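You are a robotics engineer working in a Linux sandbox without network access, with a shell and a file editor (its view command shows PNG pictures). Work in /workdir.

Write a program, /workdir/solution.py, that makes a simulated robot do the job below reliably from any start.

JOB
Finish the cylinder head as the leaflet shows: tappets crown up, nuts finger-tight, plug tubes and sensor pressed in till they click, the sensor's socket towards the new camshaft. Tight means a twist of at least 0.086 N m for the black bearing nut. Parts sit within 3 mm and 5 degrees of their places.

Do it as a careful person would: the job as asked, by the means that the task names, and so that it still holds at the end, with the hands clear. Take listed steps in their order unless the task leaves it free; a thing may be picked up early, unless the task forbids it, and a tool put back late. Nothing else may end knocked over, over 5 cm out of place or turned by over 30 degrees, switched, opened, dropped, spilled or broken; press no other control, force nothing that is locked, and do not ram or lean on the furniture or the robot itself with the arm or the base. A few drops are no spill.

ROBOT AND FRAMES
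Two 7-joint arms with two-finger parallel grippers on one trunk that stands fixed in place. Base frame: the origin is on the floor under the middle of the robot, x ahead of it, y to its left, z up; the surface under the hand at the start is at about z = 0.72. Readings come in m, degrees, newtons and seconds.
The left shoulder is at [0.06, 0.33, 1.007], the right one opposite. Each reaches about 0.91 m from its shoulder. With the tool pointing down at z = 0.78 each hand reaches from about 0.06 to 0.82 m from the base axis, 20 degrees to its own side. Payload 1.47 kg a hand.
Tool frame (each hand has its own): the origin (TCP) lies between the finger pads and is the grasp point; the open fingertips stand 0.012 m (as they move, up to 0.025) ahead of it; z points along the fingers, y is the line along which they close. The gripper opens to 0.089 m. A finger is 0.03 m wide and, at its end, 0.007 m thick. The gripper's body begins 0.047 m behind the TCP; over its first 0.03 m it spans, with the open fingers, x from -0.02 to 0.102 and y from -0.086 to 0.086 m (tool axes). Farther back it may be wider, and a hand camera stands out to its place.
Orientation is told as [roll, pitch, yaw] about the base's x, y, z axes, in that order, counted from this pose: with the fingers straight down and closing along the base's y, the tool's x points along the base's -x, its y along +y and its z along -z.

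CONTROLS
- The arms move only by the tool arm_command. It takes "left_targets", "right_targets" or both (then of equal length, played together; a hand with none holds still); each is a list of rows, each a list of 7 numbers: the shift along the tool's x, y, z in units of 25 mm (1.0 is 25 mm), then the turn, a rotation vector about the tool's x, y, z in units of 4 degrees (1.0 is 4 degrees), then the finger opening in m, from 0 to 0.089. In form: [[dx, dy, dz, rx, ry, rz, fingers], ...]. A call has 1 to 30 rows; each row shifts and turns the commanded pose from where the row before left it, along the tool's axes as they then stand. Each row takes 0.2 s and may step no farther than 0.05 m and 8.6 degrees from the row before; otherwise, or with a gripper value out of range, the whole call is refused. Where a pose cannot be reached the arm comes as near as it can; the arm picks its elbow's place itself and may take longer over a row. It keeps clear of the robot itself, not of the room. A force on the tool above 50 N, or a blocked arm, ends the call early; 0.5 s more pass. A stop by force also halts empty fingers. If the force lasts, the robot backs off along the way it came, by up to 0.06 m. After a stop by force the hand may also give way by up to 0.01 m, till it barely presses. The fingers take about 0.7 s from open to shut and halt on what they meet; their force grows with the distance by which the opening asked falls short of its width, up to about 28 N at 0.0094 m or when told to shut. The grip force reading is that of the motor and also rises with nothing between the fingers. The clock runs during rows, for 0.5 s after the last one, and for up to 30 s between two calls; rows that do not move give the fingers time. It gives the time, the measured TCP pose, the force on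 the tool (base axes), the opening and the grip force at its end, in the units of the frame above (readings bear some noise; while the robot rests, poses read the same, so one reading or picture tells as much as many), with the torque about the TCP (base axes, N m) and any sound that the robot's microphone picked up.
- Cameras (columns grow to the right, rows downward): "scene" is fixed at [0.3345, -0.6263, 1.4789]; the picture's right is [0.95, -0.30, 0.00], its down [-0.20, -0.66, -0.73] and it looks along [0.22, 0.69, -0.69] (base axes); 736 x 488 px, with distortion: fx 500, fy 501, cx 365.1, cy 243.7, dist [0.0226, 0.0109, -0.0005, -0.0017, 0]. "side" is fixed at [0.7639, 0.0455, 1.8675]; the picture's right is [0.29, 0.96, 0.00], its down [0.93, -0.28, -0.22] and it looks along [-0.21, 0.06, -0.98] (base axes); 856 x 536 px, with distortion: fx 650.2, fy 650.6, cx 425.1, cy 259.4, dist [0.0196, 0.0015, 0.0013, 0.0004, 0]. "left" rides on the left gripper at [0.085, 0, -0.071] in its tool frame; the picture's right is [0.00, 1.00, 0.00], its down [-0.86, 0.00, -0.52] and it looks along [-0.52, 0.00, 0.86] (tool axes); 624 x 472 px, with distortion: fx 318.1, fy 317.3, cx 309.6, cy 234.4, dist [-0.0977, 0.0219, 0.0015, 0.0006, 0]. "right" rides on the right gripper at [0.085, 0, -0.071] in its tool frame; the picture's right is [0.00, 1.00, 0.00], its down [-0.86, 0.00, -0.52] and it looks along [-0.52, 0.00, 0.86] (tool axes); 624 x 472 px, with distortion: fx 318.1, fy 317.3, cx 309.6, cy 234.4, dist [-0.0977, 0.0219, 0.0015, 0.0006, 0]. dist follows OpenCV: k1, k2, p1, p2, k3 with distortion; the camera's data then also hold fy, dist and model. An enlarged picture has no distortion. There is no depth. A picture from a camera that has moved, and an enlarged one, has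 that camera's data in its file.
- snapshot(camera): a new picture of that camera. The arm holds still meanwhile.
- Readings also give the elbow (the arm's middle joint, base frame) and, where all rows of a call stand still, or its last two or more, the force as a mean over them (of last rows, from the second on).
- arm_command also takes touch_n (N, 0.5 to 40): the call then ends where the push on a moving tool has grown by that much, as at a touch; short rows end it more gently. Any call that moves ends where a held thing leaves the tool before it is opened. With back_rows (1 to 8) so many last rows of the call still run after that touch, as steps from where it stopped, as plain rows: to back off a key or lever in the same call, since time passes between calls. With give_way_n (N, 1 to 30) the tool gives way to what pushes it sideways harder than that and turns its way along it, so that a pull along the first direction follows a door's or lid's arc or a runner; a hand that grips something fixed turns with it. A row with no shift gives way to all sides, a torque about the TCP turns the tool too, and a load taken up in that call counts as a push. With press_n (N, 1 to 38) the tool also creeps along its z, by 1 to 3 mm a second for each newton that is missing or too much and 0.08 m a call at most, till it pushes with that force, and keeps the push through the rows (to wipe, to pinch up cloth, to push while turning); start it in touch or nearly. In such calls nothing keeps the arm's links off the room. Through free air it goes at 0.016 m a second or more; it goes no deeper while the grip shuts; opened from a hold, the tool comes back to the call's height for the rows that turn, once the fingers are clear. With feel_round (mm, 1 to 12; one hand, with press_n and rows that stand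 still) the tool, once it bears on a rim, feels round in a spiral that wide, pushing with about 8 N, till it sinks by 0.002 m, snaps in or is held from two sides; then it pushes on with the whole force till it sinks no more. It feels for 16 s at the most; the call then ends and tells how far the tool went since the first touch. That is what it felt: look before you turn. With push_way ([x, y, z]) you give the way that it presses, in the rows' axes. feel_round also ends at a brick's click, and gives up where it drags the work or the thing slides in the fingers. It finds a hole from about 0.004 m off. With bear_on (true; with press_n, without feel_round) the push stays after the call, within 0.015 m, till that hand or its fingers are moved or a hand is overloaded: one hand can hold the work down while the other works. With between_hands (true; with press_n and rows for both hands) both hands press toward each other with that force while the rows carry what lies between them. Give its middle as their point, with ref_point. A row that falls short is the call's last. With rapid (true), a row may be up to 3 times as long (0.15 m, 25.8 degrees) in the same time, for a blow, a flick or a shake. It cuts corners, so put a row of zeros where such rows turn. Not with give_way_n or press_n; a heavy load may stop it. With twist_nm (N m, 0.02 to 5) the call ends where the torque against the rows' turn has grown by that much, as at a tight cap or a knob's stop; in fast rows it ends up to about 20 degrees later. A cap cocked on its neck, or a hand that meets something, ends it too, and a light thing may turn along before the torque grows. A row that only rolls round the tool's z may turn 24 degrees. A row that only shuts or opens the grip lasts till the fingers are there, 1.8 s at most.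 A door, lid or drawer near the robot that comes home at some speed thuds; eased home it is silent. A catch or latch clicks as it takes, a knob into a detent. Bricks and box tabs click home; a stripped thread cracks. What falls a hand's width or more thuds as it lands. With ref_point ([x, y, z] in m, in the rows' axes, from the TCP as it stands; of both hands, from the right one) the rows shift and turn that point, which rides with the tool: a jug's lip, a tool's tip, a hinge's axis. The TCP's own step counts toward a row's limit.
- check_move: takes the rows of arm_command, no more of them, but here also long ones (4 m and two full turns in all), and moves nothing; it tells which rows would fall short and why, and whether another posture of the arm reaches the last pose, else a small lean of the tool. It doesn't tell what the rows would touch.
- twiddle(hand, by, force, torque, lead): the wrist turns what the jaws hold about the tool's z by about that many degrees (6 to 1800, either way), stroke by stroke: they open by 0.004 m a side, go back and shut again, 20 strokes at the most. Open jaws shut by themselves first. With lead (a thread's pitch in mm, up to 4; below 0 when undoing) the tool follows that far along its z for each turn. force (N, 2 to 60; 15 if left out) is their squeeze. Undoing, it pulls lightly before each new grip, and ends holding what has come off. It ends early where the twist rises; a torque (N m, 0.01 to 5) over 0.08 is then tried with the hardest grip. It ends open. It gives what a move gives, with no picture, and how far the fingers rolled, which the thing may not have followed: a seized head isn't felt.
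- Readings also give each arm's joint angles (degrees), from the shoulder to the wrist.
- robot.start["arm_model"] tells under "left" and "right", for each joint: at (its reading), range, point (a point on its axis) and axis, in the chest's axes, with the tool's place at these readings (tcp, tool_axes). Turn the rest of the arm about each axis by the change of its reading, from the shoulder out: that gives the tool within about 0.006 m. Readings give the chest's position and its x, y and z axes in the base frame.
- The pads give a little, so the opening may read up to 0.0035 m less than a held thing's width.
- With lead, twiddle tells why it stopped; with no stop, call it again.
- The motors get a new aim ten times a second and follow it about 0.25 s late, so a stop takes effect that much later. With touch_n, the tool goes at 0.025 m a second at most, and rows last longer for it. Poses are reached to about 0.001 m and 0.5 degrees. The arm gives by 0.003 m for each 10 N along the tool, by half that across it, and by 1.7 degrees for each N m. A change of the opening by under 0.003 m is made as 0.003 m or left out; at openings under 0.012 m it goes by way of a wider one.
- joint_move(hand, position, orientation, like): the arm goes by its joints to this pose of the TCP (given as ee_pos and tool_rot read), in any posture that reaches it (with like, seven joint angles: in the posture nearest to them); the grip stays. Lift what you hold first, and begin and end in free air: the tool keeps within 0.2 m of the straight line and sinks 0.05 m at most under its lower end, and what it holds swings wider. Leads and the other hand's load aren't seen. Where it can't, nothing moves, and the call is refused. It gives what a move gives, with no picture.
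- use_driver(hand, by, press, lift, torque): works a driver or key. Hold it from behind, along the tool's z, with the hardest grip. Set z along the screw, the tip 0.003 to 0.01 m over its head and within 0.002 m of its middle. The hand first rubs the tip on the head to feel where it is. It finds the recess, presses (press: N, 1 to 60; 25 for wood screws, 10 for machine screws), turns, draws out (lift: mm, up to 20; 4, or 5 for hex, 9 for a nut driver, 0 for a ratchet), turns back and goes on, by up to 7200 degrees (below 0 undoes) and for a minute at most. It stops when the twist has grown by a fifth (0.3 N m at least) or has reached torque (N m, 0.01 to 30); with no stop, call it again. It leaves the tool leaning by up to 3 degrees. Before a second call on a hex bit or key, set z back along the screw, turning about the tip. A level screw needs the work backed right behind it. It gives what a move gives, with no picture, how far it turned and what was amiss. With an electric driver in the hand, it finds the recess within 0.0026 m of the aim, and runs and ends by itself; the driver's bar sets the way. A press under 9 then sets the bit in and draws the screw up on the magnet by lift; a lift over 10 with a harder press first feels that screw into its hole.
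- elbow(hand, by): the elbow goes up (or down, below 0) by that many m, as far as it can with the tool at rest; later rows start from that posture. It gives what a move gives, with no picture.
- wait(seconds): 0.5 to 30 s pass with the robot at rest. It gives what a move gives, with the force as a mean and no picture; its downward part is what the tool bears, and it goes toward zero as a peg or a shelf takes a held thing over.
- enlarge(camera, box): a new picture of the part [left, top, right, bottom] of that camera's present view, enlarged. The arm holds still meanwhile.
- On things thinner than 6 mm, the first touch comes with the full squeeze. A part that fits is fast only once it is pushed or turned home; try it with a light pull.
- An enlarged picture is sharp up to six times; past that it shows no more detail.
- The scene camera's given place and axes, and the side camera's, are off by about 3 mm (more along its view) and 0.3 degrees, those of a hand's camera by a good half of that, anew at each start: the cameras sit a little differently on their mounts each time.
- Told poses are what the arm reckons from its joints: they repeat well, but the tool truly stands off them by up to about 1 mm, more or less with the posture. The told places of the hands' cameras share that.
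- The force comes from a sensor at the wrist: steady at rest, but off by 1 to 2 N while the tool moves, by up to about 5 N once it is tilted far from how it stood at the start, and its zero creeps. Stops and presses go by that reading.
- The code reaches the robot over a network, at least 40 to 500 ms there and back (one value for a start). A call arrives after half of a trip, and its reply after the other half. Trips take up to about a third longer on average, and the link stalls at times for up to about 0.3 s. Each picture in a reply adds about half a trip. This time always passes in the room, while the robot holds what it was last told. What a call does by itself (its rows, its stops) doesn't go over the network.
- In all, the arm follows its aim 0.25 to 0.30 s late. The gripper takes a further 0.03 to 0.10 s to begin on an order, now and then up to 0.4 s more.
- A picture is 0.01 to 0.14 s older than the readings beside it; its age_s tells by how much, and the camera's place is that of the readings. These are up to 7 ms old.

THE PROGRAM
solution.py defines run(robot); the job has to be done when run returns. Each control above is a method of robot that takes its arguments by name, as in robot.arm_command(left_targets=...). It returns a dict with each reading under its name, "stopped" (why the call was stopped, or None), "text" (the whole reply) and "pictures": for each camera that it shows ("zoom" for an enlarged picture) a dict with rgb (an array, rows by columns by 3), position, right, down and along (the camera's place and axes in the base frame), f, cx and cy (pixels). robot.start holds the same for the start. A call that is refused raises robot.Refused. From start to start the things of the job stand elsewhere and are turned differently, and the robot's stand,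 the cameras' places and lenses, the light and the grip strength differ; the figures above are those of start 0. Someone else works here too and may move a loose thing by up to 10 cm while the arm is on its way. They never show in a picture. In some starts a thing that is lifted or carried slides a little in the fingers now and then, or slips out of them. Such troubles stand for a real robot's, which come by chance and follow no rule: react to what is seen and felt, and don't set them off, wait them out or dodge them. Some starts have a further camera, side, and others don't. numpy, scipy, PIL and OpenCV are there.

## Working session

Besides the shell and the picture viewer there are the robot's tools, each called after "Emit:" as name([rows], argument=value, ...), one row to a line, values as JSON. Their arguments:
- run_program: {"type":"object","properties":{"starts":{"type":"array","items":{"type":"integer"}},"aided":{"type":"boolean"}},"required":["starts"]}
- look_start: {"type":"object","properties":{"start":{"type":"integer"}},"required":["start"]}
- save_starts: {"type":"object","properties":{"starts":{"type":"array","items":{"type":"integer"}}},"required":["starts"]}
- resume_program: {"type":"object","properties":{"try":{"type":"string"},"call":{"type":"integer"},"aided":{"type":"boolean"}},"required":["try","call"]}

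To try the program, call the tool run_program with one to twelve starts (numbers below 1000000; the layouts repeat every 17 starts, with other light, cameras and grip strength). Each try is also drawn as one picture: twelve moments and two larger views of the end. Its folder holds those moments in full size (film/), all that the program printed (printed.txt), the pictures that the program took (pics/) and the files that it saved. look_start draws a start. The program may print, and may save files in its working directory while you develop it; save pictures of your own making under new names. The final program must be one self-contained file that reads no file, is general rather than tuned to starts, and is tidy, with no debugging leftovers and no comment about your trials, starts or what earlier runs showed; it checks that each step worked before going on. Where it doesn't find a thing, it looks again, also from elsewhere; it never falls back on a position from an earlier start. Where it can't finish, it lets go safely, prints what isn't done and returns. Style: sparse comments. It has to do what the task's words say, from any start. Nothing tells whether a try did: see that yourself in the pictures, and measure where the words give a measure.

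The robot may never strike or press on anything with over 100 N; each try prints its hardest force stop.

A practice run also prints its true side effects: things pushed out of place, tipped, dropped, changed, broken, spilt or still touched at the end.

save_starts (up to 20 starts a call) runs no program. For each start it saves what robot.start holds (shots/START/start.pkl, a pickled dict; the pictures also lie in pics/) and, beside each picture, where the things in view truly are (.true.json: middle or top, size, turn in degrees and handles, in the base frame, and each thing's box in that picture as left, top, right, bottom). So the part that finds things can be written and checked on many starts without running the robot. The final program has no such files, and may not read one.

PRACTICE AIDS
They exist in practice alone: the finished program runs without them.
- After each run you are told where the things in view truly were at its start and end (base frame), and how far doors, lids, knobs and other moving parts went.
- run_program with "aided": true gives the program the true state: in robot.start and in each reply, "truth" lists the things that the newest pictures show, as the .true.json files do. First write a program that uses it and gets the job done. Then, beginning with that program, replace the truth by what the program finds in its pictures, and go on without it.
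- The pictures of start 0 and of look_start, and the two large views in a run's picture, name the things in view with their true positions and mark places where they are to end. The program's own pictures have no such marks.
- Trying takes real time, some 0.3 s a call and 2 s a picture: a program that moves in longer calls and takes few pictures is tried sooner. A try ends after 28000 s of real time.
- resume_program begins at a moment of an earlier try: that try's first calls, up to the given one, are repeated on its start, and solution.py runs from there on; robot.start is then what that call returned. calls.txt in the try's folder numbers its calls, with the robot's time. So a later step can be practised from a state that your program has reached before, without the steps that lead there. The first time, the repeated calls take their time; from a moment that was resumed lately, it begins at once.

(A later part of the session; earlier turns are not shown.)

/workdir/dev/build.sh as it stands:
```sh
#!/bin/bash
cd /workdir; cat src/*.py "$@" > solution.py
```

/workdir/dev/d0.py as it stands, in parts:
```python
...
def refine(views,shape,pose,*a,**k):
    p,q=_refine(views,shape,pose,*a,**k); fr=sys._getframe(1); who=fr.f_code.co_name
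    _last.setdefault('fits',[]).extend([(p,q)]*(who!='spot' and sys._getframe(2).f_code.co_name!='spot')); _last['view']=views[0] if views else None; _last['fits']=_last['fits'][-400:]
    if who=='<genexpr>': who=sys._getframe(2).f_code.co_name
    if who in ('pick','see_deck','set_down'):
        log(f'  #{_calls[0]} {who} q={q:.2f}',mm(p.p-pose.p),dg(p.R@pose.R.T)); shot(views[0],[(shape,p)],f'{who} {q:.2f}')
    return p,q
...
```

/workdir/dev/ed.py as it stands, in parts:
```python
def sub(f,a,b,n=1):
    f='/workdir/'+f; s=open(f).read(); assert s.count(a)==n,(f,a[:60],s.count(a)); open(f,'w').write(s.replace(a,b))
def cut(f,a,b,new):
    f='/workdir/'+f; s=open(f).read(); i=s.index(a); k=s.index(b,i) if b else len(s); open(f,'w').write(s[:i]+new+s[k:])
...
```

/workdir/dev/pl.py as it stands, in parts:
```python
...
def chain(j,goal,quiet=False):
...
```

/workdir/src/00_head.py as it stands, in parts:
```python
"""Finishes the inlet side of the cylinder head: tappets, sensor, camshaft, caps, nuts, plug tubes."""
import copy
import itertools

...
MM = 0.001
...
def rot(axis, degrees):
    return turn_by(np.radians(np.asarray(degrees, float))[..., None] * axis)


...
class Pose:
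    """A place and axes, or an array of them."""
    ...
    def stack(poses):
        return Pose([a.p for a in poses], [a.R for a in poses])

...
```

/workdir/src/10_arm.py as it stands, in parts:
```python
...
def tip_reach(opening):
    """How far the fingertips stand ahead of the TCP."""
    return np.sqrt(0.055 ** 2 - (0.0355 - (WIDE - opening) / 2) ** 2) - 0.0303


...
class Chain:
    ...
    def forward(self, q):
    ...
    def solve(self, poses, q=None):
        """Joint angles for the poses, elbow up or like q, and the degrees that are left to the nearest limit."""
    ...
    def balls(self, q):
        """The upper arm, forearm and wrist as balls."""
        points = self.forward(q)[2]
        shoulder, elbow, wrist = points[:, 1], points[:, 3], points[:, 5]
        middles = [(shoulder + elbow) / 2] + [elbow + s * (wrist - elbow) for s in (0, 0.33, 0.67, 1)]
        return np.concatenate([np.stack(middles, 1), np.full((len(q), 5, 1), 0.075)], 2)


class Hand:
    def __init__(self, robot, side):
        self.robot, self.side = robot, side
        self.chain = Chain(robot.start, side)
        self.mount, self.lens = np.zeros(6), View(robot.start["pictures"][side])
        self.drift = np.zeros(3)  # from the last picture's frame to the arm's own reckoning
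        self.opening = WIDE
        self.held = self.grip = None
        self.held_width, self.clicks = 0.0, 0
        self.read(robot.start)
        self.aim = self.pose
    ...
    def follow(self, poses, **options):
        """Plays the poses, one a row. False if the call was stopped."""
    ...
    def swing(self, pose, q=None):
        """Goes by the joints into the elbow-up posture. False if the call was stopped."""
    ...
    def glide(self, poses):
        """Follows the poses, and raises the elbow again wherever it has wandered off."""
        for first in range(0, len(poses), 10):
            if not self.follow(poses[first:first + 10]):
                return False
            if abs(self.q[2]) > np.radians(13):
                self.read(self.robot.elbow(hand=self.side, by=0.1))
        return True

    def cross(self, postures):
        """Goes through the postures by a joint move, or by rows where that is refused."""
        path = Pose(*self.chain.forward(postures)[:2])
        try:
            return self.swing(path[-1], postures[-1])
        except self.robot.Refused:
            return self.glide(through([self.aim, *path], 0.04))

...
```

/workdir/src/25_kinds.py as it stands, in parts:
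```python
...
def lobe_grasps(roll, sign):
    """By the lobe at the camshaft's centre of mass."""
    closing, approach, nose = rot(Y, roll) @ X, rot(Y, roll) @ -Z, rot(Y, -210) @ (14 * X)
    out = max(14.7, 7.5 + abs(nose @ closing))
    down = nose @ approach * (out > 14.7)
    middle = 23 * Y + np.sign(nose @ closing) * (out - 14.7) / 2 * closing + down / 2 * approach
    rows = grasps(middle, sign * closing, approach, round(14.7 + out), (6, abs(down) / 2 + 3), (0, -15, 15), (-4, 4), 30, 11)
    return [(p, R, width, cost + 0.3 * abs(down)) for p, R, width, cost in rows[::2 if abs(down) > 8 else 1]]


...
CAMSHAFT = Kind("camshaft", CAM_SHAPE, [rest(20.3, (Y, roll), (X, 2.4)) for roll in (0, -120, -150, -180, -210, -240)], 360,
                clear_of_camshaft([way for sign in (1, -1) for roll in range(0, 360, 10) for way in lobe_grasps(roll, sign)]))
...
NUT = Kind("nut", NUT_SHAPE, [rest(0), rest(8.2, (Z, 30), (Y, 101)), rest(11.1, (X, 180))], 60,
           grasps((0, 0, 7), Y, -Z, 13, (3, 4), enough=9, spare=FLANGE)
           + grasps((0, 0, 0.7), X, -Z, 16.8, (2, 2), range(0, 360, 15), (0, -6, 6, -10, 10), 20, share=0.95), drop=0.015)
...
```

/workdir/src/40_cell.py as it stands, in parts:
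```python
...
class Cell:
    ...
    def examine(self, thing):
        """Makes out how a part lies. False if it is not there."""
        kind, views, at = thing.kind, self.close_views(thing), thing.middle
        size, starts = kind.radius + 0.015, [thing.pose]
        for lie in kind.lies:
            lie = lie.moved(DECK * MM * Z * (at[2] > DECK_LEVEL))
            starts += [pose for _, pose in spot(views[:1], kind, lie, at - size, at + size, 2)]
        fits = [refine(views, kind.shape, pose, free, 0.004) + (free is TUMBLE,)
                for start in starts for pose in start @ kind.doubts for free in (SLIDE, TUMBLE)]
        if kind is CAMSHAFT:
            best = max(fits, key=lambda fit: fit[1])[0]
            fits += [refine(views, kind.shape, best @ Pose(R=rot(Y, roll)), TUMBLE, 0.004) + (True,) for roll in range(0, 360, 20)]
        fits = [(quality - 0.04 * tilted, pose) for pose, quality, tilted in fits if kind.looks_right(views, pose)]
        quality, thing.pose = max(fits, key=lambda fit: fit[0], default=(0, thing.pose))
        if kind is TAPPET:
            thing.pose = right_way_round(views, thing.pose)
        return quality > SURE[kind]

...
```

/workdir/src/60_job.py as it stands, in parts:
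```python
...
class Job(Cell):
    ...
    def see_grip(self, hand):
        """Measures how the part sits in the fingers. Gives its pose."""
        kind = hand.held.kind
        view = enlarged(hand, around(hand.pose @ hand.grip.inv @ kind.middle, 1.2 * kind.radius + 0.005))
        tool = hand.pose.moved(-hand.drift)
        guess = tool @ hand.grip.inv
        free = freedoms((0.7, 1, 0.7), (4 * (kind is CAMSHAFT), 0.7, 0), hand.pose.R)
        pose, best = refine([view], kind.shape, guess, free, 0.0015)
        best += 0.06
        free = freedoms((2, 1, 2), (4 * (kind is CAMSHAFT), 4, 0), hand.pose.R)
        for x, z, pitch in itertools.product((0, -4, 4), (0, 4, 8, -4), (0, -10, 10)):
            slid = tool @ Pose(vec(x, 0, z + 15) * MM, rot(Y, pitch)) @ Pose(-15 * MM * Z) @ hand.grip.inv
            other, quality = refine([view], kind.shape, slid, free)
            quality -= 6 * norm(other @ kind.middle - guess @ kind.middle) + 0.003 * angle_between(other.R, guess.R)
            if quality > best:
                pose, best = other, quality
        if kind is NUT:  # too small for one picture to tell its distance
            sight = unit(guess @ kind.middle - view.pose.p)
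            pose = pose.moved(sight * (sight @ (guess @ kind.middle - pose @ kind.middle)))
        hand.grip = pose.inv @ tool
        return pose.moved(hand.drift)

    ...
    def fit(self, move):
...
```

```bash
cd /workdir; grep -h -B2 "outside" runs/031_start59/log.txt | cut -c1-200; grep -c "blocked" runs/03*/log.txt; cat src/50_planning.py | cut -c1-170; cat dev/ed.py
```

```text
  #851 carry (39, 805.6, 792.3, 805.3)
  #854 grip q=0.80 q0=0.80 max=0.80 tool: [0.2, 0.4, -0.7] [0.0, 0.2, -0.0] w24.8
     #858 arm_c l 1  p[511.2, 355.0, 783.3] r[0.0, 59.4, 89.3] F[0.6, 1.0, -0.4] M[-0.13, 0.04, -0.04] w24.8 e30   the arm was blocked (forearm on something outside)
runs/030_start43/log.txt:0
runs/030_start52/log.txt:0
runs/030_start53/log.txt:0
runs/030_start55/log.txt:0
runs/031_start58/log.txt:0
runs/031_start59/log.txt:1
runs/031_start69/log.txt:0
runs/031_start70/log.txt:0
runs/032_start51/log.txt:0
runs/032_start54/log.txt:0
runs/032_start56/log.txt:3
runs/032_start61/log.txt:0


# ---------------------------------------------------------------- choosing grasps

class Place:
    """Where a part is to be put; entry is how far it goes in there, drop how far above it may be let go."""

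    def __init__(self, kind, pose, entry=0.0, drop=0.0, path=None):
        self.kind, self.pose, self.entry, self.drop, self.path, self.thing = kind, pose, entry, drop, path, None
        self.in_block = kind is SENSOR and not entry and pose.R[2, 2] > 0.999
        self.hover = max(entry + 0.02, BENCH + 0.145 - pose.p[2]) if entry else 0.04

    def holds(self, pose):
        axes = [1] if self.kind is CAMSHAFT else [2] if self.kind.period < 180 else [0, 2]
        return norm(pose.p - self.pose.p) < 0.003 and norm((pose.R - self.pose.R).T[axes]).max() < np.radians(4.5)


class Choice:
    """For each of the grasps of a thing: what it costs the hand at this pose, and the room that it leaves."""

    def __init__(self, cell, hand, thing, pose, ways, fitting=False, askew=False):
        kind, bodies = thing.kind, cell.obstacles([thing], floor=False) + cell.parked_arm(cell.other(hand))
        turns = kind.seatings if fitting else Pose()[None] if askew else kind.alike
        tools = (pose @ turns)[:, None] @ ways.poses[None]
        lean, cant = np.degrees(np.arccos(np.clip(-tools.R[..., 2, 2], -1, 1))), np.degrees(np.abs(tools.R[..., 2, 1]))
        costs = np.where((lean < (23 if fitting else 63)) & (cant < 23), (0.3 if fitting else 0.04) * lean + 0.2 * cant, np.inf)
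        if fitting:
            costs += 4 * np.abs((cell.head.inv @ (tools.p + 0.085 * tools.R[..., 0]))[..., 1] - 0.04)
            costs += (kind is NUT) * 1000 * norm(ways.poses.p[:, :2]) + (kind is CAMSHAFT) * 3 * (turns.R[:, 2:, 2] < 0.9)
        rooms = np.zeros(costs.shape)
        for width in np.unique(ways.widths):
            balls = hand_balls(width + 0.004, width)
            lowest = (tools.R[..., 2, :] @ balls[:8, :3].T).min(-1) + tools.p[..., 2] - BENCH
            costs[(ways.widths == width) & (lowest < 0.0018)] = np.inf
            chosen = np.isfinite(costs) & (ways.widths == width)
            if chosen.any():
                spheres = placed(balls, tools[chosen])
                rooms[chosen] = np.minimum(*[clearance(spheres + [0, 0, up, 0], bodies, 0.008) for up in (0, 0.012)])
                costs[chosen] += 300 * np.maximum(0, 0.004 - lowest[chosen])
                costs[chosen] += np.where((spheres[:, 8:, 2] - spheres[:, 8:, 3]).min(1) < BENCH + 0.001, np.inf, 0)
        costs += np.where(rooms < (-0.002 if askew else 0.0007), np.inf, (0.008 - rooms) ** 2 / 0.0035 ** 2)
        chosen = np.isfinite(costs)
        if chosen.any():
            costs[chosen] += self.strain(hand.chain, tools[chosen], bodies)
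        if fitting and kind in (SENSOR, NUT, TUBE) and not hand.stands_upright(pose.p):
            costs += np.inf
        if fitting and kind is NUT and (chosen := np.isfinite(costs)).any():
            turned = Pose(pose.p) @ Pose(R=rot(Z, -FIRST_TURN)) @ Pose(-pose.p) @ tools[chosen]
            before, after = [hand.chain.solve(poses)[0][:, 6] for poses in (tools[chosen], turned)]
            costs[chosen] += np.where(np.abs(after - before) < np.pi, self.strain(hand.chain, turned, bodies), np.inf)
        costs += cell.doubt * (cell.dice.random() + cell.dice.random(costs.shape))
        best = costs.argmin(0), np.arange(costs.shape[1])
        self.hand, self.pose, self.ways = hand, pose, ways
        self.costs, self.rooms, self.turns = costs[best], rooms[best], turns[best[0]]

    @staticmethod
    def strain(chain, tools, bodies):
        """What it costs the arm to work at these poses; like ones are solved only once."""
        stretch = np.maximum(0.66, norm(tools.p - 0.3 * tools.R[..., 2] - chain.shoulder))
        keys = np.round(np.c_[tools.p / 0.03, 20 * tools.R.reshape(-1, 9), stretch / 0.003]).astype(int)
        _, first, back = np.unique(keys, axis=0, return_index=True, return_inverse=True)
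        q, slack = chain.solve(tools[first])
        slack = np.minimum(slack, chain.solve(tools[first].moved(0.05 * Z), q)[1])
        roll = np.abs(np.degrees(q[:, 6]))
        barred = (slack < 1) | (roll > 167) | (clearance(chain.balls(q), bodies) < 0.02)
        return np.where(barred, np.inf, 0.25 * np.maximum(0, 15 - slack) + 0.02 * np.maximum(0, roll - 100))[back.ravel()]

    def opening(self, k):
        return min(WIDE, self.ways.widths[k] + 2 * np.clip(self.rooms[k] / 2 + 0.002, 0.0025, 0.006))

    def rule_out(self, k):
        poses = self.ways.poses
        self.costs[(angle_between(poses.R, poses.R[k]) < 10) & (norm(poses.p - poses.p[k]) < 0.012)] = np.inf


class Move:
    """One hand takes a thing by one grasp and puts it in a place."""

    def __init__(self, thing, place, begin, end):
        costs = begin.costs + end.costs + begin.ways.costs
        self.thing, self.place, self.begin, self.end, self.k = thing, place, begin, end, costs.argmin()
        self.hand, self.cost = begin.hand, costs[self.k] + 6 * (place.drop > 0) + 5 * norm(end.pose.p - begin.pose.p)
        self.makeshift = begin.ways is not thing.kind.grasps
        self.drags = place.path is not None

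    def prepare(self, cell):
        """Works out the details. False, and the grasp is ruled out, if the arm cannot come and go."""
        k, thing, hand = self.k, self.thing, copy.copy(self.hand)
        self.grasp, self.width = self.begin.ways.poses[k], self.begin.ways.widths[k]
        self.pick_turn, self.place_turn = self.begin.turns[k], self.end.turns[k]
        self.pick_opening, self.place_opening = self.begin.opening(k), self.end.opening(k)
        bodies = cell.obstacles([thing]) + cell.parked_arm(cell.other(self.hand))
        hand.aim, hand.grip = cell.parking(self.hand), self.grasp
        hand.q = hand.chain.solve(hand.aim[None])[0][0]
        for choice, pose, hover in ((self.begin, thing.pose, 0.04), (self.end, self.place.pose, self.place.hover)):
            tool = pose @ choice.turns[k] @ self.grasp
            hand.held, hand.opening, hand.width = None, choice.opening(k), self.width
            way = tool.moved(np.linspace(0.015, hover + 0.02, 8)[:, None] * Z)
            q, slack = hand.chain.solve(way)
            free = slack.min() > -4 and slack[0] > 1 and clearance(hand.balls(way, q), bodies).min() > min(0, choice.rooms[k])
            hand.held = None if self.drags else thing
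            if not free or plan_route(hand, tool.moved(hover * Z), bodies) is None:
                choice.rule_out(k)
                return False
        return True


def stopovers(cell, thing):
    """Places on the way, for a change of grip or of hand."""
    kind, bodies = thing.kind, cell.obstacles([thing], floor=False)
    xs, ys = np.meshgrid(np.arange(NEAR_EDGE + 0.06, 0.15, 0.02), np.arange(-0.5, 0.5, 0.02))
    spots = cell.head @ np.c_[xs.ravel(), ys.ravel(), np.zeros(xs.size)] * [1, 1, 0]
    far = np.array([norm((spots - hand.chain.shoulder)[:, :2]) for hand in cell.hands])
    wishes = [far.max(0), np.abs(far.min(0) - 0.45) + 0.3 * norm((spots - thing.middle)[:, :2])]
    places = [Place(kind, Pose(block.pose @ (0.02 * Z), rot(Z, yaw)))
              for block in cell.loose(BLOCK) for yaw in range(0, 360, 45) if kind is SENSOR]
    as_it_lies = [Pose(thing.pose.p * Z, thing.pose.R)] if kind is CAMSHAFT and thing.pose.p[2] < BENCH + 0.023 else []
    for lie in kind.rests + as_it_lies:
        upright = abs(lie.R[2, 2]) > 0.99 and kind is not CAMSHAFT
        for yaw in range(0, (kind.period or 1) if upright else 360, 45):
            pose = Pose(R=rot(Z, yaw)) @ lie
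            poses = pose.moved(spots - (pose @ kind.middle) * [1, 1, 0])
            balls = placed(kind.balls, poses)
            room = clearance(balls, bodies, 0.075)
            room[(cell.head.inv @ balls[..., :3])[..., 0].min(1) < NEAR_EDGE + 0.045] = 0
            for wish in wishes:
                costs = wish - 3 * room + 9 * (room < 0.02) + 2 * np.maximum(0, 0.34 - spots[:, 0])
                for _ in range(1 + upright):
                    k = costs.argmin()
                    places += [Place(kind, poses[k], drop=drop) for drop in sorted({0, kind.drop}) if room[k] >= 0.02]
                    costs[norm(spots - spots[k]) < 0.12] += 4
    return places


class Planner:
    """Finds the next move towards a goal."""

    def __init__(self, cell, goal):
        self.cell, self.goal, self.choices, self.places, self.makeshift = cell, goal, {}, {}, None

    def choice(self, hand, thing, where):
        if (hand, where) not in self.choices:
            pose = where.pose.moved(getattr(where, "drop", 0) * Z)
            self.choices[hand, where] = Choice(self.cell, hand, thing, pose, thing.kind.grasps, where is self.goal)
        return self.choices[hand, where]

    def stopovers(self, thing):
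        return self.places.get(thing) or self.places.setdefault(thing, stopovers(self.cell, thing))

    def links(self, thing, begin, ends):
        """Moves from a thing or a place to the ends, each with the cost of all that is left to do."""
        for hand, (end, ahead) in itertools.product(self.cell.hands, ends.items()):
            if np.isfinite(self.choice(hand, thing, end).costs.min()):
                move = Move(thing, end, self.choice(hand, thing, begin), self.choice(hand, thing, end))
                if np.isfinite(move.cost):
                    yield move.cost + ahead, move

    def can_take(self, thing):
        return any(np.isfinite(self.choice(hand, thing, thing).costs.min()) for hand in self.cell.hands)

    def direct(self, things):
        return [link for thing in things for link in self.links(thing, thing, {self.goal: 0})]

    def by_stopovers(self, things):
        """With as few changes of grip on the bench as can be."""
        for thing in filter(self.can_take, things):
            ahead, places = {self.goal: 0}, self.stopovers(thing)
            for _ in range(3):
                takes = {place: min((cost for cost, _ in self.links(thing, place, ahead)), default=np.inf)
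                         for place in places if not place.drop}
                costs = {place: cost for taken, cost in takes.items() if np.isfinite(cost)
                         for place in places if np.array_equal(place.pose.p, taken.pose.p)
                         and np.array_equal(place.pose.R, taken.pose.R)}
                ahead = dict(sorted(costs.items(), key=lambda item: item[1])[:60])
                if links := list(self.links(thing, thing, ahead)):
                    return links
        return []

    def by_dragging(self, things):
        """Draws the camshaft lengthwise, or swings it round one end, to where it can be taken up."""
        thing, cell, pose = things[0], self.cell, things[0].pose
        if thing.kind is CAMSHAFT and self.makeshift is None:
            self.makeshift, ways, bodies = [], drag_grasps(pose), cell.obstacles([thing], floor=False)
            balls = np.array([(0, y, 0, 15) for y in range(-130, 141, 15)] + [(0, 161, 0, 22)]) * MM
            tight = min(0, clearance(placed(balls, pose[None]), bodies)[0]) - 0.003
            begins, steps = [Choice(cell, hand, thing, pose, ways) for hand in cell.hands], np.arange(1, 15)
            for sign, pivot in itertools.product((1, -1), (0, -0.105, 0.161)):
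                axis = Pose(pose @ (pivot * Y))
                path = (axis @ Pose(R=rot(Z, 6 * sign * steps)) @ axis.inv @ pose if pivot
                        else pose.moved(0.025 * sign * steps[:, None] * unit(pose.R[:, 1] * [1, 1, 0])))
                unfit = np.where(np.sign(pivot) * (ways.poses.p[:, 1] - 0.023) > 0, np.inf, 0)
                worst = [begin.costs + unfit for begin in begins]
                for n in steps[np.cumprod(clearance(placed(balls, path), bodies) >= tight) > 0]:
                    place = Place(CAMSHAFT, path[n - 1], path=path[:n])
                    for k in [k for k in (0, 1) if np.isfinite(worst[k].min())]:
                        end = Choice(cell, begins[k].hand, thing, place.pose, ways)
                        end.costs = worst[k] = np.maximum(worst[k], end.costs)
                        taking = min((self.choice(hand, thing, place).costs + CAMSHAFT.grasps.costs).min() for hand in cell.hands)
                        self.makeshift.append((2 * taking + 0.25 * n, place, begins[k], end))
        return self.makeshifts(thing)

    def by_pinching(self, things):
        """Carries a part that no proper grasp fits out into the open."""
        thing, cell = things[0], self.cell
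        if self.makeshift is None:
            self.makeshift, ways = [], pinches(thing.kind, thing.pose)
            lowest = (thing.pose @ np.vstack(thing.kind.shape.solids))[:, 2].min()
            shifts = [[*(place.pose @ thing.kind.middle - thing.middle)[:2].round(3), BENCH - lowest]
                      for place in self.stopovers(thing) if not place.in_block]
            places = [Place(thing.kind, thing.pose.moved(shift)) for shift in np.unique(shifts, axis=0) if norm(shift) > 0.04]
            for hand in cell.hands:
                costs = Choice(cell, hand, thing, thing.pose, ways, askew=True).costs + ways.costs
                best = Grasps([ways.rows[k] for k in np.argsort(costs)[:200]])
                begin = Choice(cell, hand, thing, thing.pose, best, askew=True)
                self.makeshift += [(0, place, begin, Choice(cell, hand, thing, place.pose, best, askew=True)) for place in places]
        return self.makeshifts(thing)

    def makeshifts(self, thing):
        moves = [(cost, Move(thing, *move)) for cost, *move in self.makeshift or ()]
        return [(cost + move.cost, move) for cost, move in moves if np.isfinite(cost + move.cost)]

    def by_making_room(self, things):
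        """Puts the nearest other part aside."""
        bodies = [b for thing in things for b in thing.bodies()]
        gaps = {other: clearance(placed(other.kind.balls, other.pose[None]), bodies, 0.065)[0] for other in self.cell.things
                if other.kind.grasps and not other.fitted and (len(things) > 1 or other not in things)}
        for other in sorted(gaps, key=gaps.get):
            if gaps[other] < 0.06 and self.can_take(other):
                aside = {place: 0 for place in self.stopovers(other) if abs(place.pose.R[2, 2] - other.pose.R[2, 2]) < 0.2
                         and norm(place.pose.p - other.pose.p) > 0.05}
                if links := list(self.links(other, other, aside)):
                    return links
        return []


def plan_move(cell, things, goal):
    planner = Planner(cell, goal)
    for way in (planner.direct, planner.by_stopovers, planner.by_dragging, planner.by_making_room, planner.by_pinching):
        for _ in range(25):
            move = min(way(things), key=lambda link: link[0], default=(0, None))[1]
            if move is None:
                break
            if move.prepare(cell):
                return move
    return None
def sub(f,a,b,n=1):
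    f='/workdir/'+f; s=open(f).read(); assert s.count(a)==n,(f,a[:60],s.count(a)); open(f,'w').write(s.replace(a,b))
def cut(f,a,b,new):
    f='/workdir/'+f; s=open(f).read(); i=s.index(a); k=s.index(b,i) if b else len(s); open(f,'w').write(s[:i]+new+s[k:])
H,S,A,RM,K,V,SE,C,P,J,D=['src/'+n+'.py' for n in '00_head 05_shapes 10_arm 20_room 25_kinds 30_view 35_search 40_cell 50_planning 60_job'.split()]+['dev/d0.py']
```

```bash
cd /workdir/dev; cat > e_.py <<'E'
from ed import *
cut(A,'''        points = self.forward(q)[2]
        shoulder, elbow''','''

class Hand''','''        points, axes = [a.swapaxes(0, 1) for a in self.forward(q)[2:]]
        shoulder, elbow, wrist = points[1], points[3], points[5]
        bend = wrist + axes[4] * ((elbow - wrist) * axes[4]).sum(1, keepdims=True)
        middles = [(shoulder + elbow) / 2, (bend + 2 * wrist) / 3, wrist]
        middles += [at + side * axes[3] for at in (elbow, bend, (2 * bend + wrist) / 3) for side in (-0.052, 0.052)]
        return np.concatenate([np.stack(middles, 1), np.full((len(q), len(middles), 1), 0.075)], 2)
''')
cut(A,'''        """Follows the poses, and raises''','''    def cross''','''        """Follows the poses, and brings the elbow back wherever it has wandered off."""
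        for first in range(0, len(poses), 6):
            if not self.follow(poses[first:first + 6]):
                return False
            with contextlib.suppress(self.robot.Refused):
                if abs(self.q[2]) > np.radians(8) and not self.swing(self.aim):
                    return False
        return True

''')
sub(H,'import copy\n','import contextlib\nimport copy\n')
sub(K,'''    return [(p, R, width, cost + 0.3 * abs(down)) for p, R, width, cost in rows[::2 if abs(down) > 8 else 1]]''',
'''    enough = max(0, down) + 4  # short of the nose, the pads roll the shaft
    return [(p, R, width, cost + 0.3 * abs(down) + 1.5 * max(0, enough - (p + tip_reach(width) * R[:, 2]) @ approach / MM))
            for p, R, width, cost in rows[::2 if abs(down) > 8 else 1]]''')
sub(J,'''        if kind is NUT:  # too small''','''        if kind is CAMSHAFT:
            rolled = pose @ Pose(R=rot(Y, (0, -15, 15, -30, 30)))
            pose = max((refine([view], kind.shape, start, free) for start in rolled), key=lambda fit: fit[1])[0]
        if kind is NUT:  # too small''')
E
python3 e_.py
cat pl.py | cut -c1-220; time python3 pl.py ../runs/032_start56/state07_0326.pkl 7;  time python3 pl.py ../runs/032_start56/state18_0929.pkl 18
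```

```text
# pl.py state [goal index...|all] : plans the whole chain offline
from lib import *
def chain(j,goal,quiet=False):
    last=None
    for _ in range(7):
        t=time.time()
        things=sorted(j.loose(goal.kind),key=lambda t:t is not last)
        m=plan_move(j,things,goal) if things else None
        if m is None: print(' ',j.places.index(goal),'FAIL',[mm(j.head.inv@t.middle) for t in things],f'{time.time()-t:.0f}s'); return
        a,b=m.thing.pose@m.pick_turn@m.grasp,m.place.pose@m.place_turn@m.grasp; L=lambda p:round(np.degrees(np.arccos(min(1,-p.R[2,2]))))
        h=copy.copy(m.hand); h.aim=a.moved(0.04*Z); h.q=h.chain.solve(h.aim[None])[0][0]; h.held,h.grip,h.width,h.opening=m.thing,m.grasp,m.width,0
        r=None if m.drags else plan_carry(h,b.moved(m.place.hover*Z),j.obstacles([m.thing])+j.parked_arm(j.other(m.hand)))
        cr=f'carry{len(r)}/{max((p@m.grasp.inv@m.thing.kind.middle)[2] for p in r)*1000-720:.0f}' if r else 'drag' if m.drags else 'NOCARRY'
        sl=[round(h.chain.solve(p[None])[1][0]) for p in (a,b)]
        if quiet and m.cost<10 and r and not m.makeshift: print(f' {j.places.index(goal)}{m.hand.side[0]}{"v"*(m.place is not goal)}',end='')
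        else: print(f'\n'*quiet+f'  {j.places.index(goal)} {m.thing.kind.name} {m.hand.side[0]} c{m.cost:.1f} w{m.width*1000:.0f} lean {L(a)}>{L(b)} room {m.begin.rooms[m.k]*1000:.0f}/{m.end.rooms[m.k]*1000:.0f} sl{sl}',
        m.thing.pose=m.place.pose@m.place_turn; last=m.thing
        if m.place is goal: m.thing.fitted=True; goal.thing=m.thing; return
if __name__=='__main__':
    j,th,goal=state(sys.argv[1])
    if sys.argv[2:]==['all']:
        for p in j.places:
            if not p.thing: chain(j,p,True)
        print()
    else:
        for i in sys.argv[2:] or [j.places.index(goal)]: chain(j,j.places[int(i)])
  7 camshaft r c9.9 w34 lean 7>0 room 5/4 sl[26, 34] [327. -90.] GOAL carry14/176  1s
  18 plug tube l c5.6 w25 lean 29>60 room 8/8 sl[29, 17] [520. 209.] [491. 198. 720.] z1.0 drop0 carry53/72  54s
  18 plug tube l c2.5 w25 lean 0>0 room 8/8 sl[25, 50] [491. 198.] GOAL carry33/192  9s
real	0m4.723s
user	0m4.865s
sys	0m0.056s

real	1m9.063s
user	1m5.342s
sys	0m5.247s
```

```bash
cd /workdir/dev; cat > e_.py <<'E'
from ed import *
sub(A,'''            with contextlib.suppress(self.robot.Refused):
                if abs(self.q[2]) > np.radians(8) and not self.swing(self.aim):
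                    return False
''','''            (q,), (slack,) = self.chain.solve(self.aim[None])
            with contextlib.suppress(self.robot.Refused):
                if abs(self.q[2]) > 0.14 and np.abs(q - self.q).max() < 0.8 and slack > -4 and not self.swing(self.aim, q):
                    return False
''')
E
python3 e_.py; for r in 032_start56 031_start59; do (python3 pl.py $(ls ../runs/$r/state00_*.pkl | head -1) all > /tmp/pl_$r.txt 2>&1 &) ; done; sleep 420; cut -c1-200 /tmp/pl_032_start56.txt /tmp/pl_031_start59.txt; pgrep -f pl.py
```

```text
 0r 1r 2r 3l 4l 5l 6rv
  6 sensor r c11.4 w38 lean 60>30 room 8/2 sl[16, 20] [ 451. -582.] [ 569. -372.  740.] z1.0 drop0.0 carry56/66  11s
 6r 7r 8r 9r 10r 11r 12r 13r 14r 15r 16l
  17 plug tube l c14.2 w25 lean 32>60 room 8/8 sl[18, 12] [639.  36.] [411. 158. 720.] z1.0 drop0 carry49/173  63s
 17l 18lv 18l 19lv 19l
 0r 1l 2l 3l 4l
  5 tappet l c12.9 w28 lean 7>7 room 8/3 sl[9, 38] [809. 214.] GOAL carry24/172  5s

  6 sensor r c8.5 w32 lean 21>21 room 6/8 sl[10, 31] [812.  -9.] [503. 295. 731.] z0.0 drop0.0 carry36/171 pinch 7s
 6lv
  6 sensor r c12.5 w38 lean 60>30 room 8/2 sl[28, 16] [510. 298.] [ 668. -272.  740.] z1.0 drop0.0 carry56/171  14s
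 6r 7r 8r 9r 10r 11r 12r 13r 14r 15l
  16 nut r c5.1 w13 lean 0>0 room 5/5 sl[14, 41] [ 742. -128.] GOAL NOCARRY  1s

  17 plug tube l c1.8 w64 lean 15>1 room 8/8 sl[23, 18] [521. 189.] [462. 238. 732.] z0.0 drop0 NOCARRY  67s
 17rv 17l 18lv 18l 19lv 19l
```

```bash
cd /workdir; dev/build.sh dev/d0.py
```

```text
(no output)
```

Emit:
run_program(starts=[62,63,64,65,66,67])

```text
start 62: the program ran to its end; ended at 4960 s after 2052 calls; force stops 0; side effects: none; picture: runs/033_start62/film.png
truly, at the start (base frame, m): bucket tappet middle [0.515, 0.314, 0.732], turned -145.0 degrees; bucket tappet middle [0.409, 0.245, 0.732], turned 64.0 degrees; bucket tappet middle [0.821, 0.278, 0.732], turned 31.0 degrees; bucket tappet middle [0.58, 0.307, 0.732], turned -53.0 degrees; bucket tappet middle [0.716, 0.435, 0.732], turned -112.0 degrees; bucket tappet middle [0.339, 0.36, 0.732], turned -65.0 degrees; inlet camshaft middle [0.377, 0.061, 0.75], turned -90.0 degrees; bearing cap middle [0.705, -0.152, 0.73], turned -70.0 degrees; bearing cap middle [0.347, -0.273, 0.73], turned -21.0 degrees; bearing cap middle [0.506, -0.288, 0.73], turned -72.0 degrees; black bearing nut middle [0.565, -0.238, 0.725], turned -103.0 degrees; black bearing nut middle [0.437, -0.254, 0.725], turned 144.0 degrees; plug tube middle [0.482, 0.436, 0.733], turned 98.0 degrees; black bearing nut middle [0.461, -0.181, 0.725], turned 41.0 degrees; black bearing nut middle [0.654, -0.284, 0.725], turned 71.0 degrees; plug tube middle [0.643, 0.308, 0.733], turned -72.0 degrees
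truly, at the end (base frame, m): bucket tappet middle [0.498, -0.011, 0.788], turned 36.0 degrees; bucket tappet middle [0.498, -0.057, 0.788], turned 103.0 degrees; bucket tappet middle [0.498, 0.153, 0.788], turned -92.0 degrees; bucket tappet middle [0.498, 0.025, 0.788], turned 30.0 degrees; bucket tappet middle [0.498, 0.07, 0.788], turned -111.0 degrees; bucket tappet middle [0.498, 0.107, 0.788], turned -161.0 degrees; inlet camshaft middle [0.498, 0.061, 0.815], turned -90.0 degrees; bearing cap middle [0.498, -0.034, 0.826], turned -90.0 degrees; bearing cap middle [0.498, 0.129, 0.826], turned -90.0 degrees; bearing cap middle [0.498, 0.048, 0.826], turned 90.0 degrees; plug tube middle [0.565, 0.13, 0.808], turned -135.0 degrees; black bearing nut middle [0.519, 0.048, 0.841], turned -166.0 degrees; plug tube middle [0.565, -0.034, 0.808], turned -47.0 degrees; black bearing nut middle [0.477, 0.13, 0.841], turned -165.0 degrees; black bearing nut middle [0.519, -0.034, 0.841], turned 73.0 degrees; plug tube middle [0.565, 0.048, 0.808], turned 151.0 degrees
Trying again: a tappet slipped out of the fingers.
Trying again: a camshaft slipped out of the fingers.
Trying again: a nut slipped out of the fingers.
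Trying again: a plug tube slipped out of the fingers.
Trying again: the left hand did not come free.
Trying again: the plug tube does not go into its place.
Trying again: the plug tube has slid too far in the fingers.
Trying again: the plug tube has slid too far in the fingers.
Trying again: the plug tube does not go into its place.
Trying again: the plug tube does not go into its place.

start 63: the program ran to its end; ended at 2903 s after 1090 calls; force stops 0; side effects: none; picture: runs/033_start63/film.png
truly, at the start (base frame, m): bucket tappet middle [0.705, 0.201, 0.732], turned 161.0 degrees; bucket tappet middle [0.626, 0.479, 0.732], turned 59.0 degrees; bucket tappet middle [0.759, 0.26, 0.732], turned -180.0 degrees; bucket tappet middle [0.621, 0.392, 0.732], turned 35.0 degrees; bucket tappet middle [0.674, 0.14, 0.732], turned -117.0 degrees; bucket tappet middle [0.303, 0.355, 0.732], turned -10.0 degrees; inlet camshaft middle [0.327, 0.111, 0.75], turned -90.0 degrees; bearing cap middle [0.608, -0.125, 0.73], turned 63.0 degrees; bearing cap middle [0.392, -0.104, 0.73], turned -61.0 degrees; bearing cap middle [0.699, 0.041, 0.73], turned 45.0 degrees; black bearing nut middle [0.586, -0.285, 0.725], turned 62.0 degrees; black bearing nut middle [0.381, 0.163, 0.725], turned 174.0 degrees; plug tube middle [0.544, 0.375, 0.733], turned 105.0 degrees; black bearing nut middle [0.385, -0.348, 0.725], turned 5.0 degrees; black bearing nut middle [0.381, -0.186, 0.725], turned 141.0 degrees; plug tube middle [0.485, 0.473, 0.733], turned 104.0 degrees
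truly, at the end (base frame, m): bucket tappet middle [0.448, 0.039, 0.788], turned -5.0 degrees; bucket tappet middle [0.448, 0.157, 0.788], turned 47.0 degrees; bucket tappet middle [0.448, 0.121, 0.788], turned -177.0 degrees; bucket tappet middle [0.448, 0.075, 0.788], turned -149.0 degrees; bucket tappet middle [0.448, -0.007, 0.788], turned 86.0 degrees; bucket tappet middle [0.448, 0.203, 0.788], turned 50.0 degrees; inlet camshaft middle [0.448, 0.112, 0.815], turned -90.0 degrees; bearing cap middle [0.448, 0.016, 0.826], turned 90.0 degrees; bearing cap middle [0.448, 0.18, 0.826], turned -90.0 degrees; bearing cap middle [0.448, 0.097, 0.826], turned -90.0 degrees; black bearing nut middle [0.469, 0.098, 0.841], turned -105.0 degrees; black bearing nut middle [0.469, 0.18, 0.841], turned 74.0 degrees; plug tube middle [0.515, 0.098, 0.808], turned 104.0 degrees; black bearing nut middle [0.427, 0.18, 0.841], turned 77.0 degrees; black bearing nut middle [0.427, 0.016, 0.841], turned -43.0 degrees; plug tube middle [0.515, 0.18, 0.808], turned 118.0 degrees
Trying again: the fingers met something at the nut.

start 64: the program ran to its end; ended at 2676 s after 951 calls; force stops 0; side effects: none; picture: runs/033_start64/film.png
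truly, at the start (base frame, m): bucket tappet middle [0.546, 0.366, 0.732], turned -134.0 degrees; bucket tappet middle [0.477, 0.311, 0.732], turned -134.0 degrees; bucket tappet middle [0.631, 0.446, 0.732], turned -34.0 degrees; bucket tappet middle [0.56, 0.439, 0.732], turned -40.0 degrees; bucket tappet middle [0.44, 0.228, 0.732], turned 24.0 degrees; bucket tappet middle [0.397, 0.451, 0.732], turned -113.0 degrees; inlet camshaft middle [0.327, 0.182, 0.749], turned -91.0 degrees; bearing cap middle [0.643, -0.154, 0.73], turned -9.0 degrees; bearing cap middle [0.617, -0.299, 0.73], turned -167.0 degrees; bearing cap middle [0.36, -0.317, 0.73], turned -69.0 degrees; black bearing nut middle [0.437, -0.287, 0.725], turned 70.0 degrees; black bearing nut middle [0.392, -0.38, 0.725], turned -139.0 degrees; plug tube middle [0.41, 0.351, 0.733], turned -77.0 degrees; black bearing nut middle [0.427, -0.495, 0.725], turned 23.0 degrees; black bearing nut middle [0.44, -0.331, 0.725], turned 6.0 degrees; plug tube middle [0.723, 0.189, 0.733], turned 4.0 degrees
truly, at the end (base frame, m): bucket tappet middle [0.448, -0.025, 0.788], turned -131.0 degrees; bucket tappet middle [0.448, -0.061, 0.788], turned 114.0 degrees; bucket tappet middle [0.448, 0.103, 0.788], turned -36.0 degrees; bucket tappet middle [0.448, 0.057, 0.788], turned -45.0 degrees; bucket tappet middle [0.448, -0.107, 0.788], turned 144.0 degrees; bucket tappet middle [0.448, 0.021, 0.788], turned -131.0 degrees; inlet camshaft middle [0.448, 0.01, 0.815], turned -90.0 degrees; bearing cap middle [0.448, -0.084, 0.826], turned 90.0 degrees; bearing cap middle [0.448, -0.001, 0.826], turned -90.0 degrees; bearing cap middle [0.448, 0.08, 0.826], turned -90.0 degrees; black bearing nut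 middle [0.469, -0.002, 0.841], turned -47.0 degrees; plug tube middle [0.515, -0.002, 0.808], turned 76.0 degrees; black bearing nut middle [0.469, 0.08, 0.841], turned -106.0 degrees; black bearing nut middle [0.427, -0.002, 0.841], turned -167.0 degrees; plug tube middle [0.515, -0.084, 0.808], turned -32.0 degrees; black bearing nut middle [0.427, 0.08, 0.841], turned 135.0 degrees

start 65: the program ran to its end; ended at 2673 s after 995 calls; force stops 0; side effects: none; picture: runs/033_start65/film.png
truly, at the start (base frame, m): bucket tappet middle [0.666, 0.118, 0.732], turned -134.0 degrees; bucket tappet middle [0.515, 0.359, 0.732], turned 18.0 degrees; bucket tappet middle [0.731, 0.1, 0.732], turned 99.0 degrees; bucket tappet middle [0.403, 0.352, 0.732], turned 169.0 degrees; bucket tappet middle [0.404, 0.288, 0.732], turned 74.0 degrees; bucket tappet middle [0.317, 0.342, 0.732], turned -21.0 degrees; inlet camshaft middle [0.327, 0.061, 0.75], turned -90.0 degrees; bearing cap middle [0.61, -0.349, 0.73], turned -84.0 degrees; bearing cap middle [0.635, 0.005, 0.73], turned -20.0 degrees; bearing cap middle [0.402, -0.231, 0.73], turned -9.0 degrees; black bearing nut middle [0.326, -0.299, 0.725], turned -127.0 degrees; black bearing nut middle [0.537, -0.167, 0.725], turned -96.0 degrees; plug tube middle [0.563, 0.292, 0.733], turned -13.0 degrees; black bearing nut middle [0.382, 0.004, 0.725], turned -89.0 degrees; black bearing nut middle [0.625, -0.16, 0.725], turned 170.0 degrees; plug tube middle [0.492, 0.445, 0.733], turned -153.0 degrees
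truly, at the end (base frame, m): bucket tappet middle [0.448, -0.011, 0.788], turned 28.0 degrees; bucket tappet middle [0.448, 0.107, 0.788], turned 20.0 degrees; bucket tappet middle [0.448, 0.025, 0.788], turned 126.0 degrees; bucket tappet middle [0.448, 0.071, 0.788], turned 172.0 degrees; bucket tappet middle [0.448, -0.057, 0.788], turned 167.0 degrees; bucket tappet middle [0.448, 0.153, 0.788], turned 173.0 degrees; inlet camshaft middle [0.448, 0.061, 0.815], turned -90.0 degrees; bearing cap middle [0.448, 0.049, 0.826], turned -90.0 degrees; bearing cap middle [0.448, 0.129, 0.826], turned -90.0 degrees; bearing cap middle [0.448, -0.033, 0.826], turned 90.0 degrees; black bearing nut middle [0.469, 0.048, 0.841], turned 73.0 degrees; black bearing nut middle [0.427, -0.034, 0.841], turned 15.0 degrees; plug tube middle [0.515, -0.034, 0.808], turned 165.0 degrees; black bearing nut middle [0.469, 0.13, 0.841], turned 75.0 degrees; black bearing nut middle [0.469, -0.034, 0.841], turned -107.0 degrees; plug tube middle [0.515, 0.048, 0.808], turned 60.0 degrees

start 66: the program ran to its end; ended at 2582 s after 994 calls; force stops 1, the hardest at 50 N; side effects: none; picture: runs/033_start66/film.png
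truly, at the start (base frame, m): bucket tappet middle [0.399, 0.366, 0.732], turned -170.0 degrees; bucket tappet middle [0.694, -0.046, 0.732], turned 43.0 degrees; bucket tappet middle [0.795, 0.103, 0.732], turned 36.0 degrees; bucket tappet middle [0.637, 0.078, 0.732], turned -169.0 degrees; bucket tappet middle [0.349, 0.166, 0.732], turned -150.0 degrees; bucket tappet middle [0.622, 0.208, 0.732], turned 5.0 degrees; inlet camshaft middle [0.327, -0.089, 0.75], turned -90.0 degrees; bearing cap middle [0.672, -0.144, 0.73], turned -159.0 degrees; bearing cap middle [0.682, -0.281, 0.73], turned -180.0 degrees; bearing cap middle [0.428, -0.466, 0.73], turned -95.0 degrees; black bearing nut middle [0.32, -0.279, 0.725], turned 165.0 degrees; black bearing nut middle [0.389, -0.063, 0.725], turned 50.0 degrees; plug tube middle [0.294, 0.157, 0.733], turned 83.0 degrees; black bearing nut middle [0.316, -0.458, 0.725], turned -123.0 degrees; black bearing nut middle [0.538, -0.303, 0.725], turned 76.0 degrees; plug tube middle [0.48, 0.195, 0.733], turned 63.0 degrees
truly, at the end (base frame, m): bucket tappet middle [0.448, -0.043, 0.788], turned 69.0 degrees; bucket tappet middle [0.448, -0.207, 0.788], turned -154.0 degrees; bucket tappet middle [0.448, 0.003, 0.788], turned -7.0 degrees; bucket tappet middle [0.448, -0.161, 0.788], turned -60.0 degrees; bucket tappet middle [0.448, -0.125, 0.788], turned -24.0 degrees; bucket tappet middle [0.448, -0.08, 0.788], turned 20.0 degrees; inlet camshaft middle [0.448, -0.09, 0.815], turned -90.0 degrees; bearing cap middle [0.448, -0.184, 0.826], turned -90.0 degrees; bearing cap middle [0.448, -0.02, 0.826], turned -90.0 degrees; bearing cap middle [0.448, -0.101, 0.826], turned 90.0 degrees; black bearing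 nut middle [0.427, -0.102, 0.841], turned -46.0 degrees; black bearing nut middle [0.469, -0.02, 0.841], turned -166.0 degrees; plug tube middle [0.515, -0.02, 0.808], turned 16.0 degrees; black bearing nut middle [0.427, -0.02, 0.841], turned 76.0 degrees; black bearing nut middle [0.427, -0.184, 0.841], turned -104.0 degrees; plug tube middle [0.515, -0.102, 0.808], turned 46.0 degrees
Trying again: the fingers met something at the nut.
Trying again: the right arm was stopped on its way.

start 67: the program ran to its end; ended at 2543 s after 962 calls; force stops 0; side effects: none; picture: runs/033_start67/film.png
truly, at the start (base frame, m): bucket tappet middle [0.613, 0.346, 0.732], turned -109.0 degrees; bucket tappet middle [0.268, 0.147, 0.732], turned 61.0 degrees; bucket tappet middle [0.394, 0.264, 0.732], turned -36.0 degrees; bucket tappet middle [0.645, 0.263, 0.732], turned -77.0 degrees; bucket tappet middle [0.71, 0.436, 0.732], turned 75.0 degrees; bucket tappet middle [0.573, 0.441, 0.732], turned -158.0 degrees; inlet camshaft middle [0.327, 0.061, 0.75], turned -90.0 degrees; bearing cap middle [0.627, -0.292, 0.73], turned -59.0 degrees; bearing cap middle [0.658, -0.143, 0.73], turned -33.0 degrees; bearing cap middle [0.579, -0.36, 0.73], turned -178.0 degrees; black bearing nut middle [0.37, -0.327, 0.725], turned -69.0 degrees; black bearing nut middle [0.324, -0.384, 0.725], turned -179.0 degrees; plug tube middle [0.314, 0.385, 0.733], turned -98.0 degrees; black bearing nut middle [0.486, -0.393, 0.725], turned -112.0 degrees; black bearing nut middle [0.477, -0.347, 0.725], turned -160.0 degrees; plug tube middle [0.408, 0.347, 0.733], turned 56.0 degrees
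truly, at the end (base frame, m): bucket tappet middle [0.448, 0.071, 0.788], turned -107.0 degrees; bucket tappet middle [0.448, -0.057, 0.788], turned -177.0 degrees; bucket tappet middle [0.448, -0.011, 0.788], turned 85.0 degrees; bucket tappet middle [0.448, 0.025, 0.788], turned -75.0 degrees; bucket tappet middle [0.448, 0.153, 0.788], turned 67.0 degrees; bucket tappet middle [0.448, 0.107, 0.788], turned -165.0 degrees; inlet camshaft middle [0.448, 0.061, 0.815], turned -90.0 degrees; bearing cap middle [0.448, 0.048, 0.826], turned 90.0 degrees; bearing cap middle [0.448, -0.033, 0.826], turned 90.0 degrees; bearing cap middle [0.448, 0.13, 0.826], turned -90.0 degrees; black bearing nut middle [0.469, 0.048, 0.841], turned 14.0 degrees; black bearing nut middle [0.469, 0.13, 0.841], turned -105.0 degrees; plug tube middle [0.515, 0.13, 0.808], turned 75.0 degrees; black bearing nut middle [0.427, 0.048, 0.841], turned 76.0 degrees; black bearing nut middle [0.469, -0.034, 0.841], turned -46.0 degrees; plug tube middle [0.515, -0.034, 0.808], turned 30.0 degrees
```

```bash
cd /workdir; python3 dev/sum.py 033 | cut -c1-900; grep -c blocked runs/033*/log.txt
```

```text
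033_start62 <aft z1.0> 0rf 1l 2l {#145 a tappet slipped}<pet z1.0> 2lf 3lf 4l 5l 6rv 6lv 6r 7r {#406 a camshaft slipped}<aft z1.0> 7l<#449 q0.59 [0.1,0.2,0.8] [0.1,-2.4]> 8r 9r 10l 11r 12r 13r[thud/crack #647] {#647 a nut slipped}xxxxx 13l 14rf 15rx<nut z-0.9>xx<nut z-0.78>xxxx {SKIP a nut was not found} 17lv {#1020 a plug tube slipped}<ube z0.02> 17lv 17l 18lv 18l {#1159 the left hand did not come free.}x<nut z-0.96><nut z-0.99>xxxxxx<nut z-0.89> 18lv 18r {#1330 the plug tube does not go into its place.}<ube z1.0>xxxxxxx 18l {#1473 the plug tube has slid too far in the fingers.}<ube z1.0>xxxxxxx 18r {#1606 the plug tube has slid too far in the fingers.}<ube z1.0>x<nut z1.0>x 18r {#1718 the plug tube does not go into its place.}<ube z1.0>x 18r {#1840 the plug tube does not go into its place.}<ube z1.0><ube z0.03> 18rv<ube z0.02> 18r 19lv 19l {END 2052 T4110}
033_start63 <aft z1.0> 0l {REFUSED joint_move it found no way there; nothing moved} {REFUSED joint_move it found no way there; nothing moved} 1l 2l 3l 4l 5rf 6lv 6rf 7r 8r 9l 10l 11l 12l 13r 14r 15r 16r {#714 the fingers met something at the nut.}<nut z1.0> 16r 17lv 17lv 17l 18lv 18lv 18l 19lv 19l {END 1088 T2603}
033_start64 <aft z1.0> 0r 1l 2l 3l 4l 5l 6rv 6r 7r 8r 9r 10l 11l 12r 13r 14r 15r 16r 17lv 17l 18lv 18l 19lv 19l {END 951 T2309}
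033_start65 <aft z1.0> 0r 1l 2l 3l 4l 5r 6lv 6r 7r 8r 9r 10l 11r 12r 13l 14l 15r 16l 17rv 17l 18lv 18l 19lv 19l {END 995 T2408}
033_start66 <aft z1.0> 0r 1r 2r 3l 4lf 5l 6rv 6rf 7r<#354 q0.67 [0.2,0.2,1.0] [-0.1,-3.1]> 8r 9r 10r 11r 12r 13l 14r 15r 16l {#704 the fingers met something at the nut.}<nut z1.0> 16l 17rv {#780 the right arm was stopped on its way.}<ube z0.02> 17rv 17l 18lv 18l 19lv 19l {END 994 T2406}
033_start67 <aft z1.0> 0rf 1r 2l 3lf 4lf 5lf 6rv 6rf 7r 8r 9r 10r 11l 12r 13r 14rf 15r 16r 17lv 17l 18lv 18l 19lv 19l {END 962 T2337}
runs/033_start62/log.txt:0
runs/033_start63/log.txt:0
runs/033_start64/log.txt:0
runs/033_start65/log.txt:0
runs/033_start66/log.txt:0
runs/033_start67/log.txt:0
```

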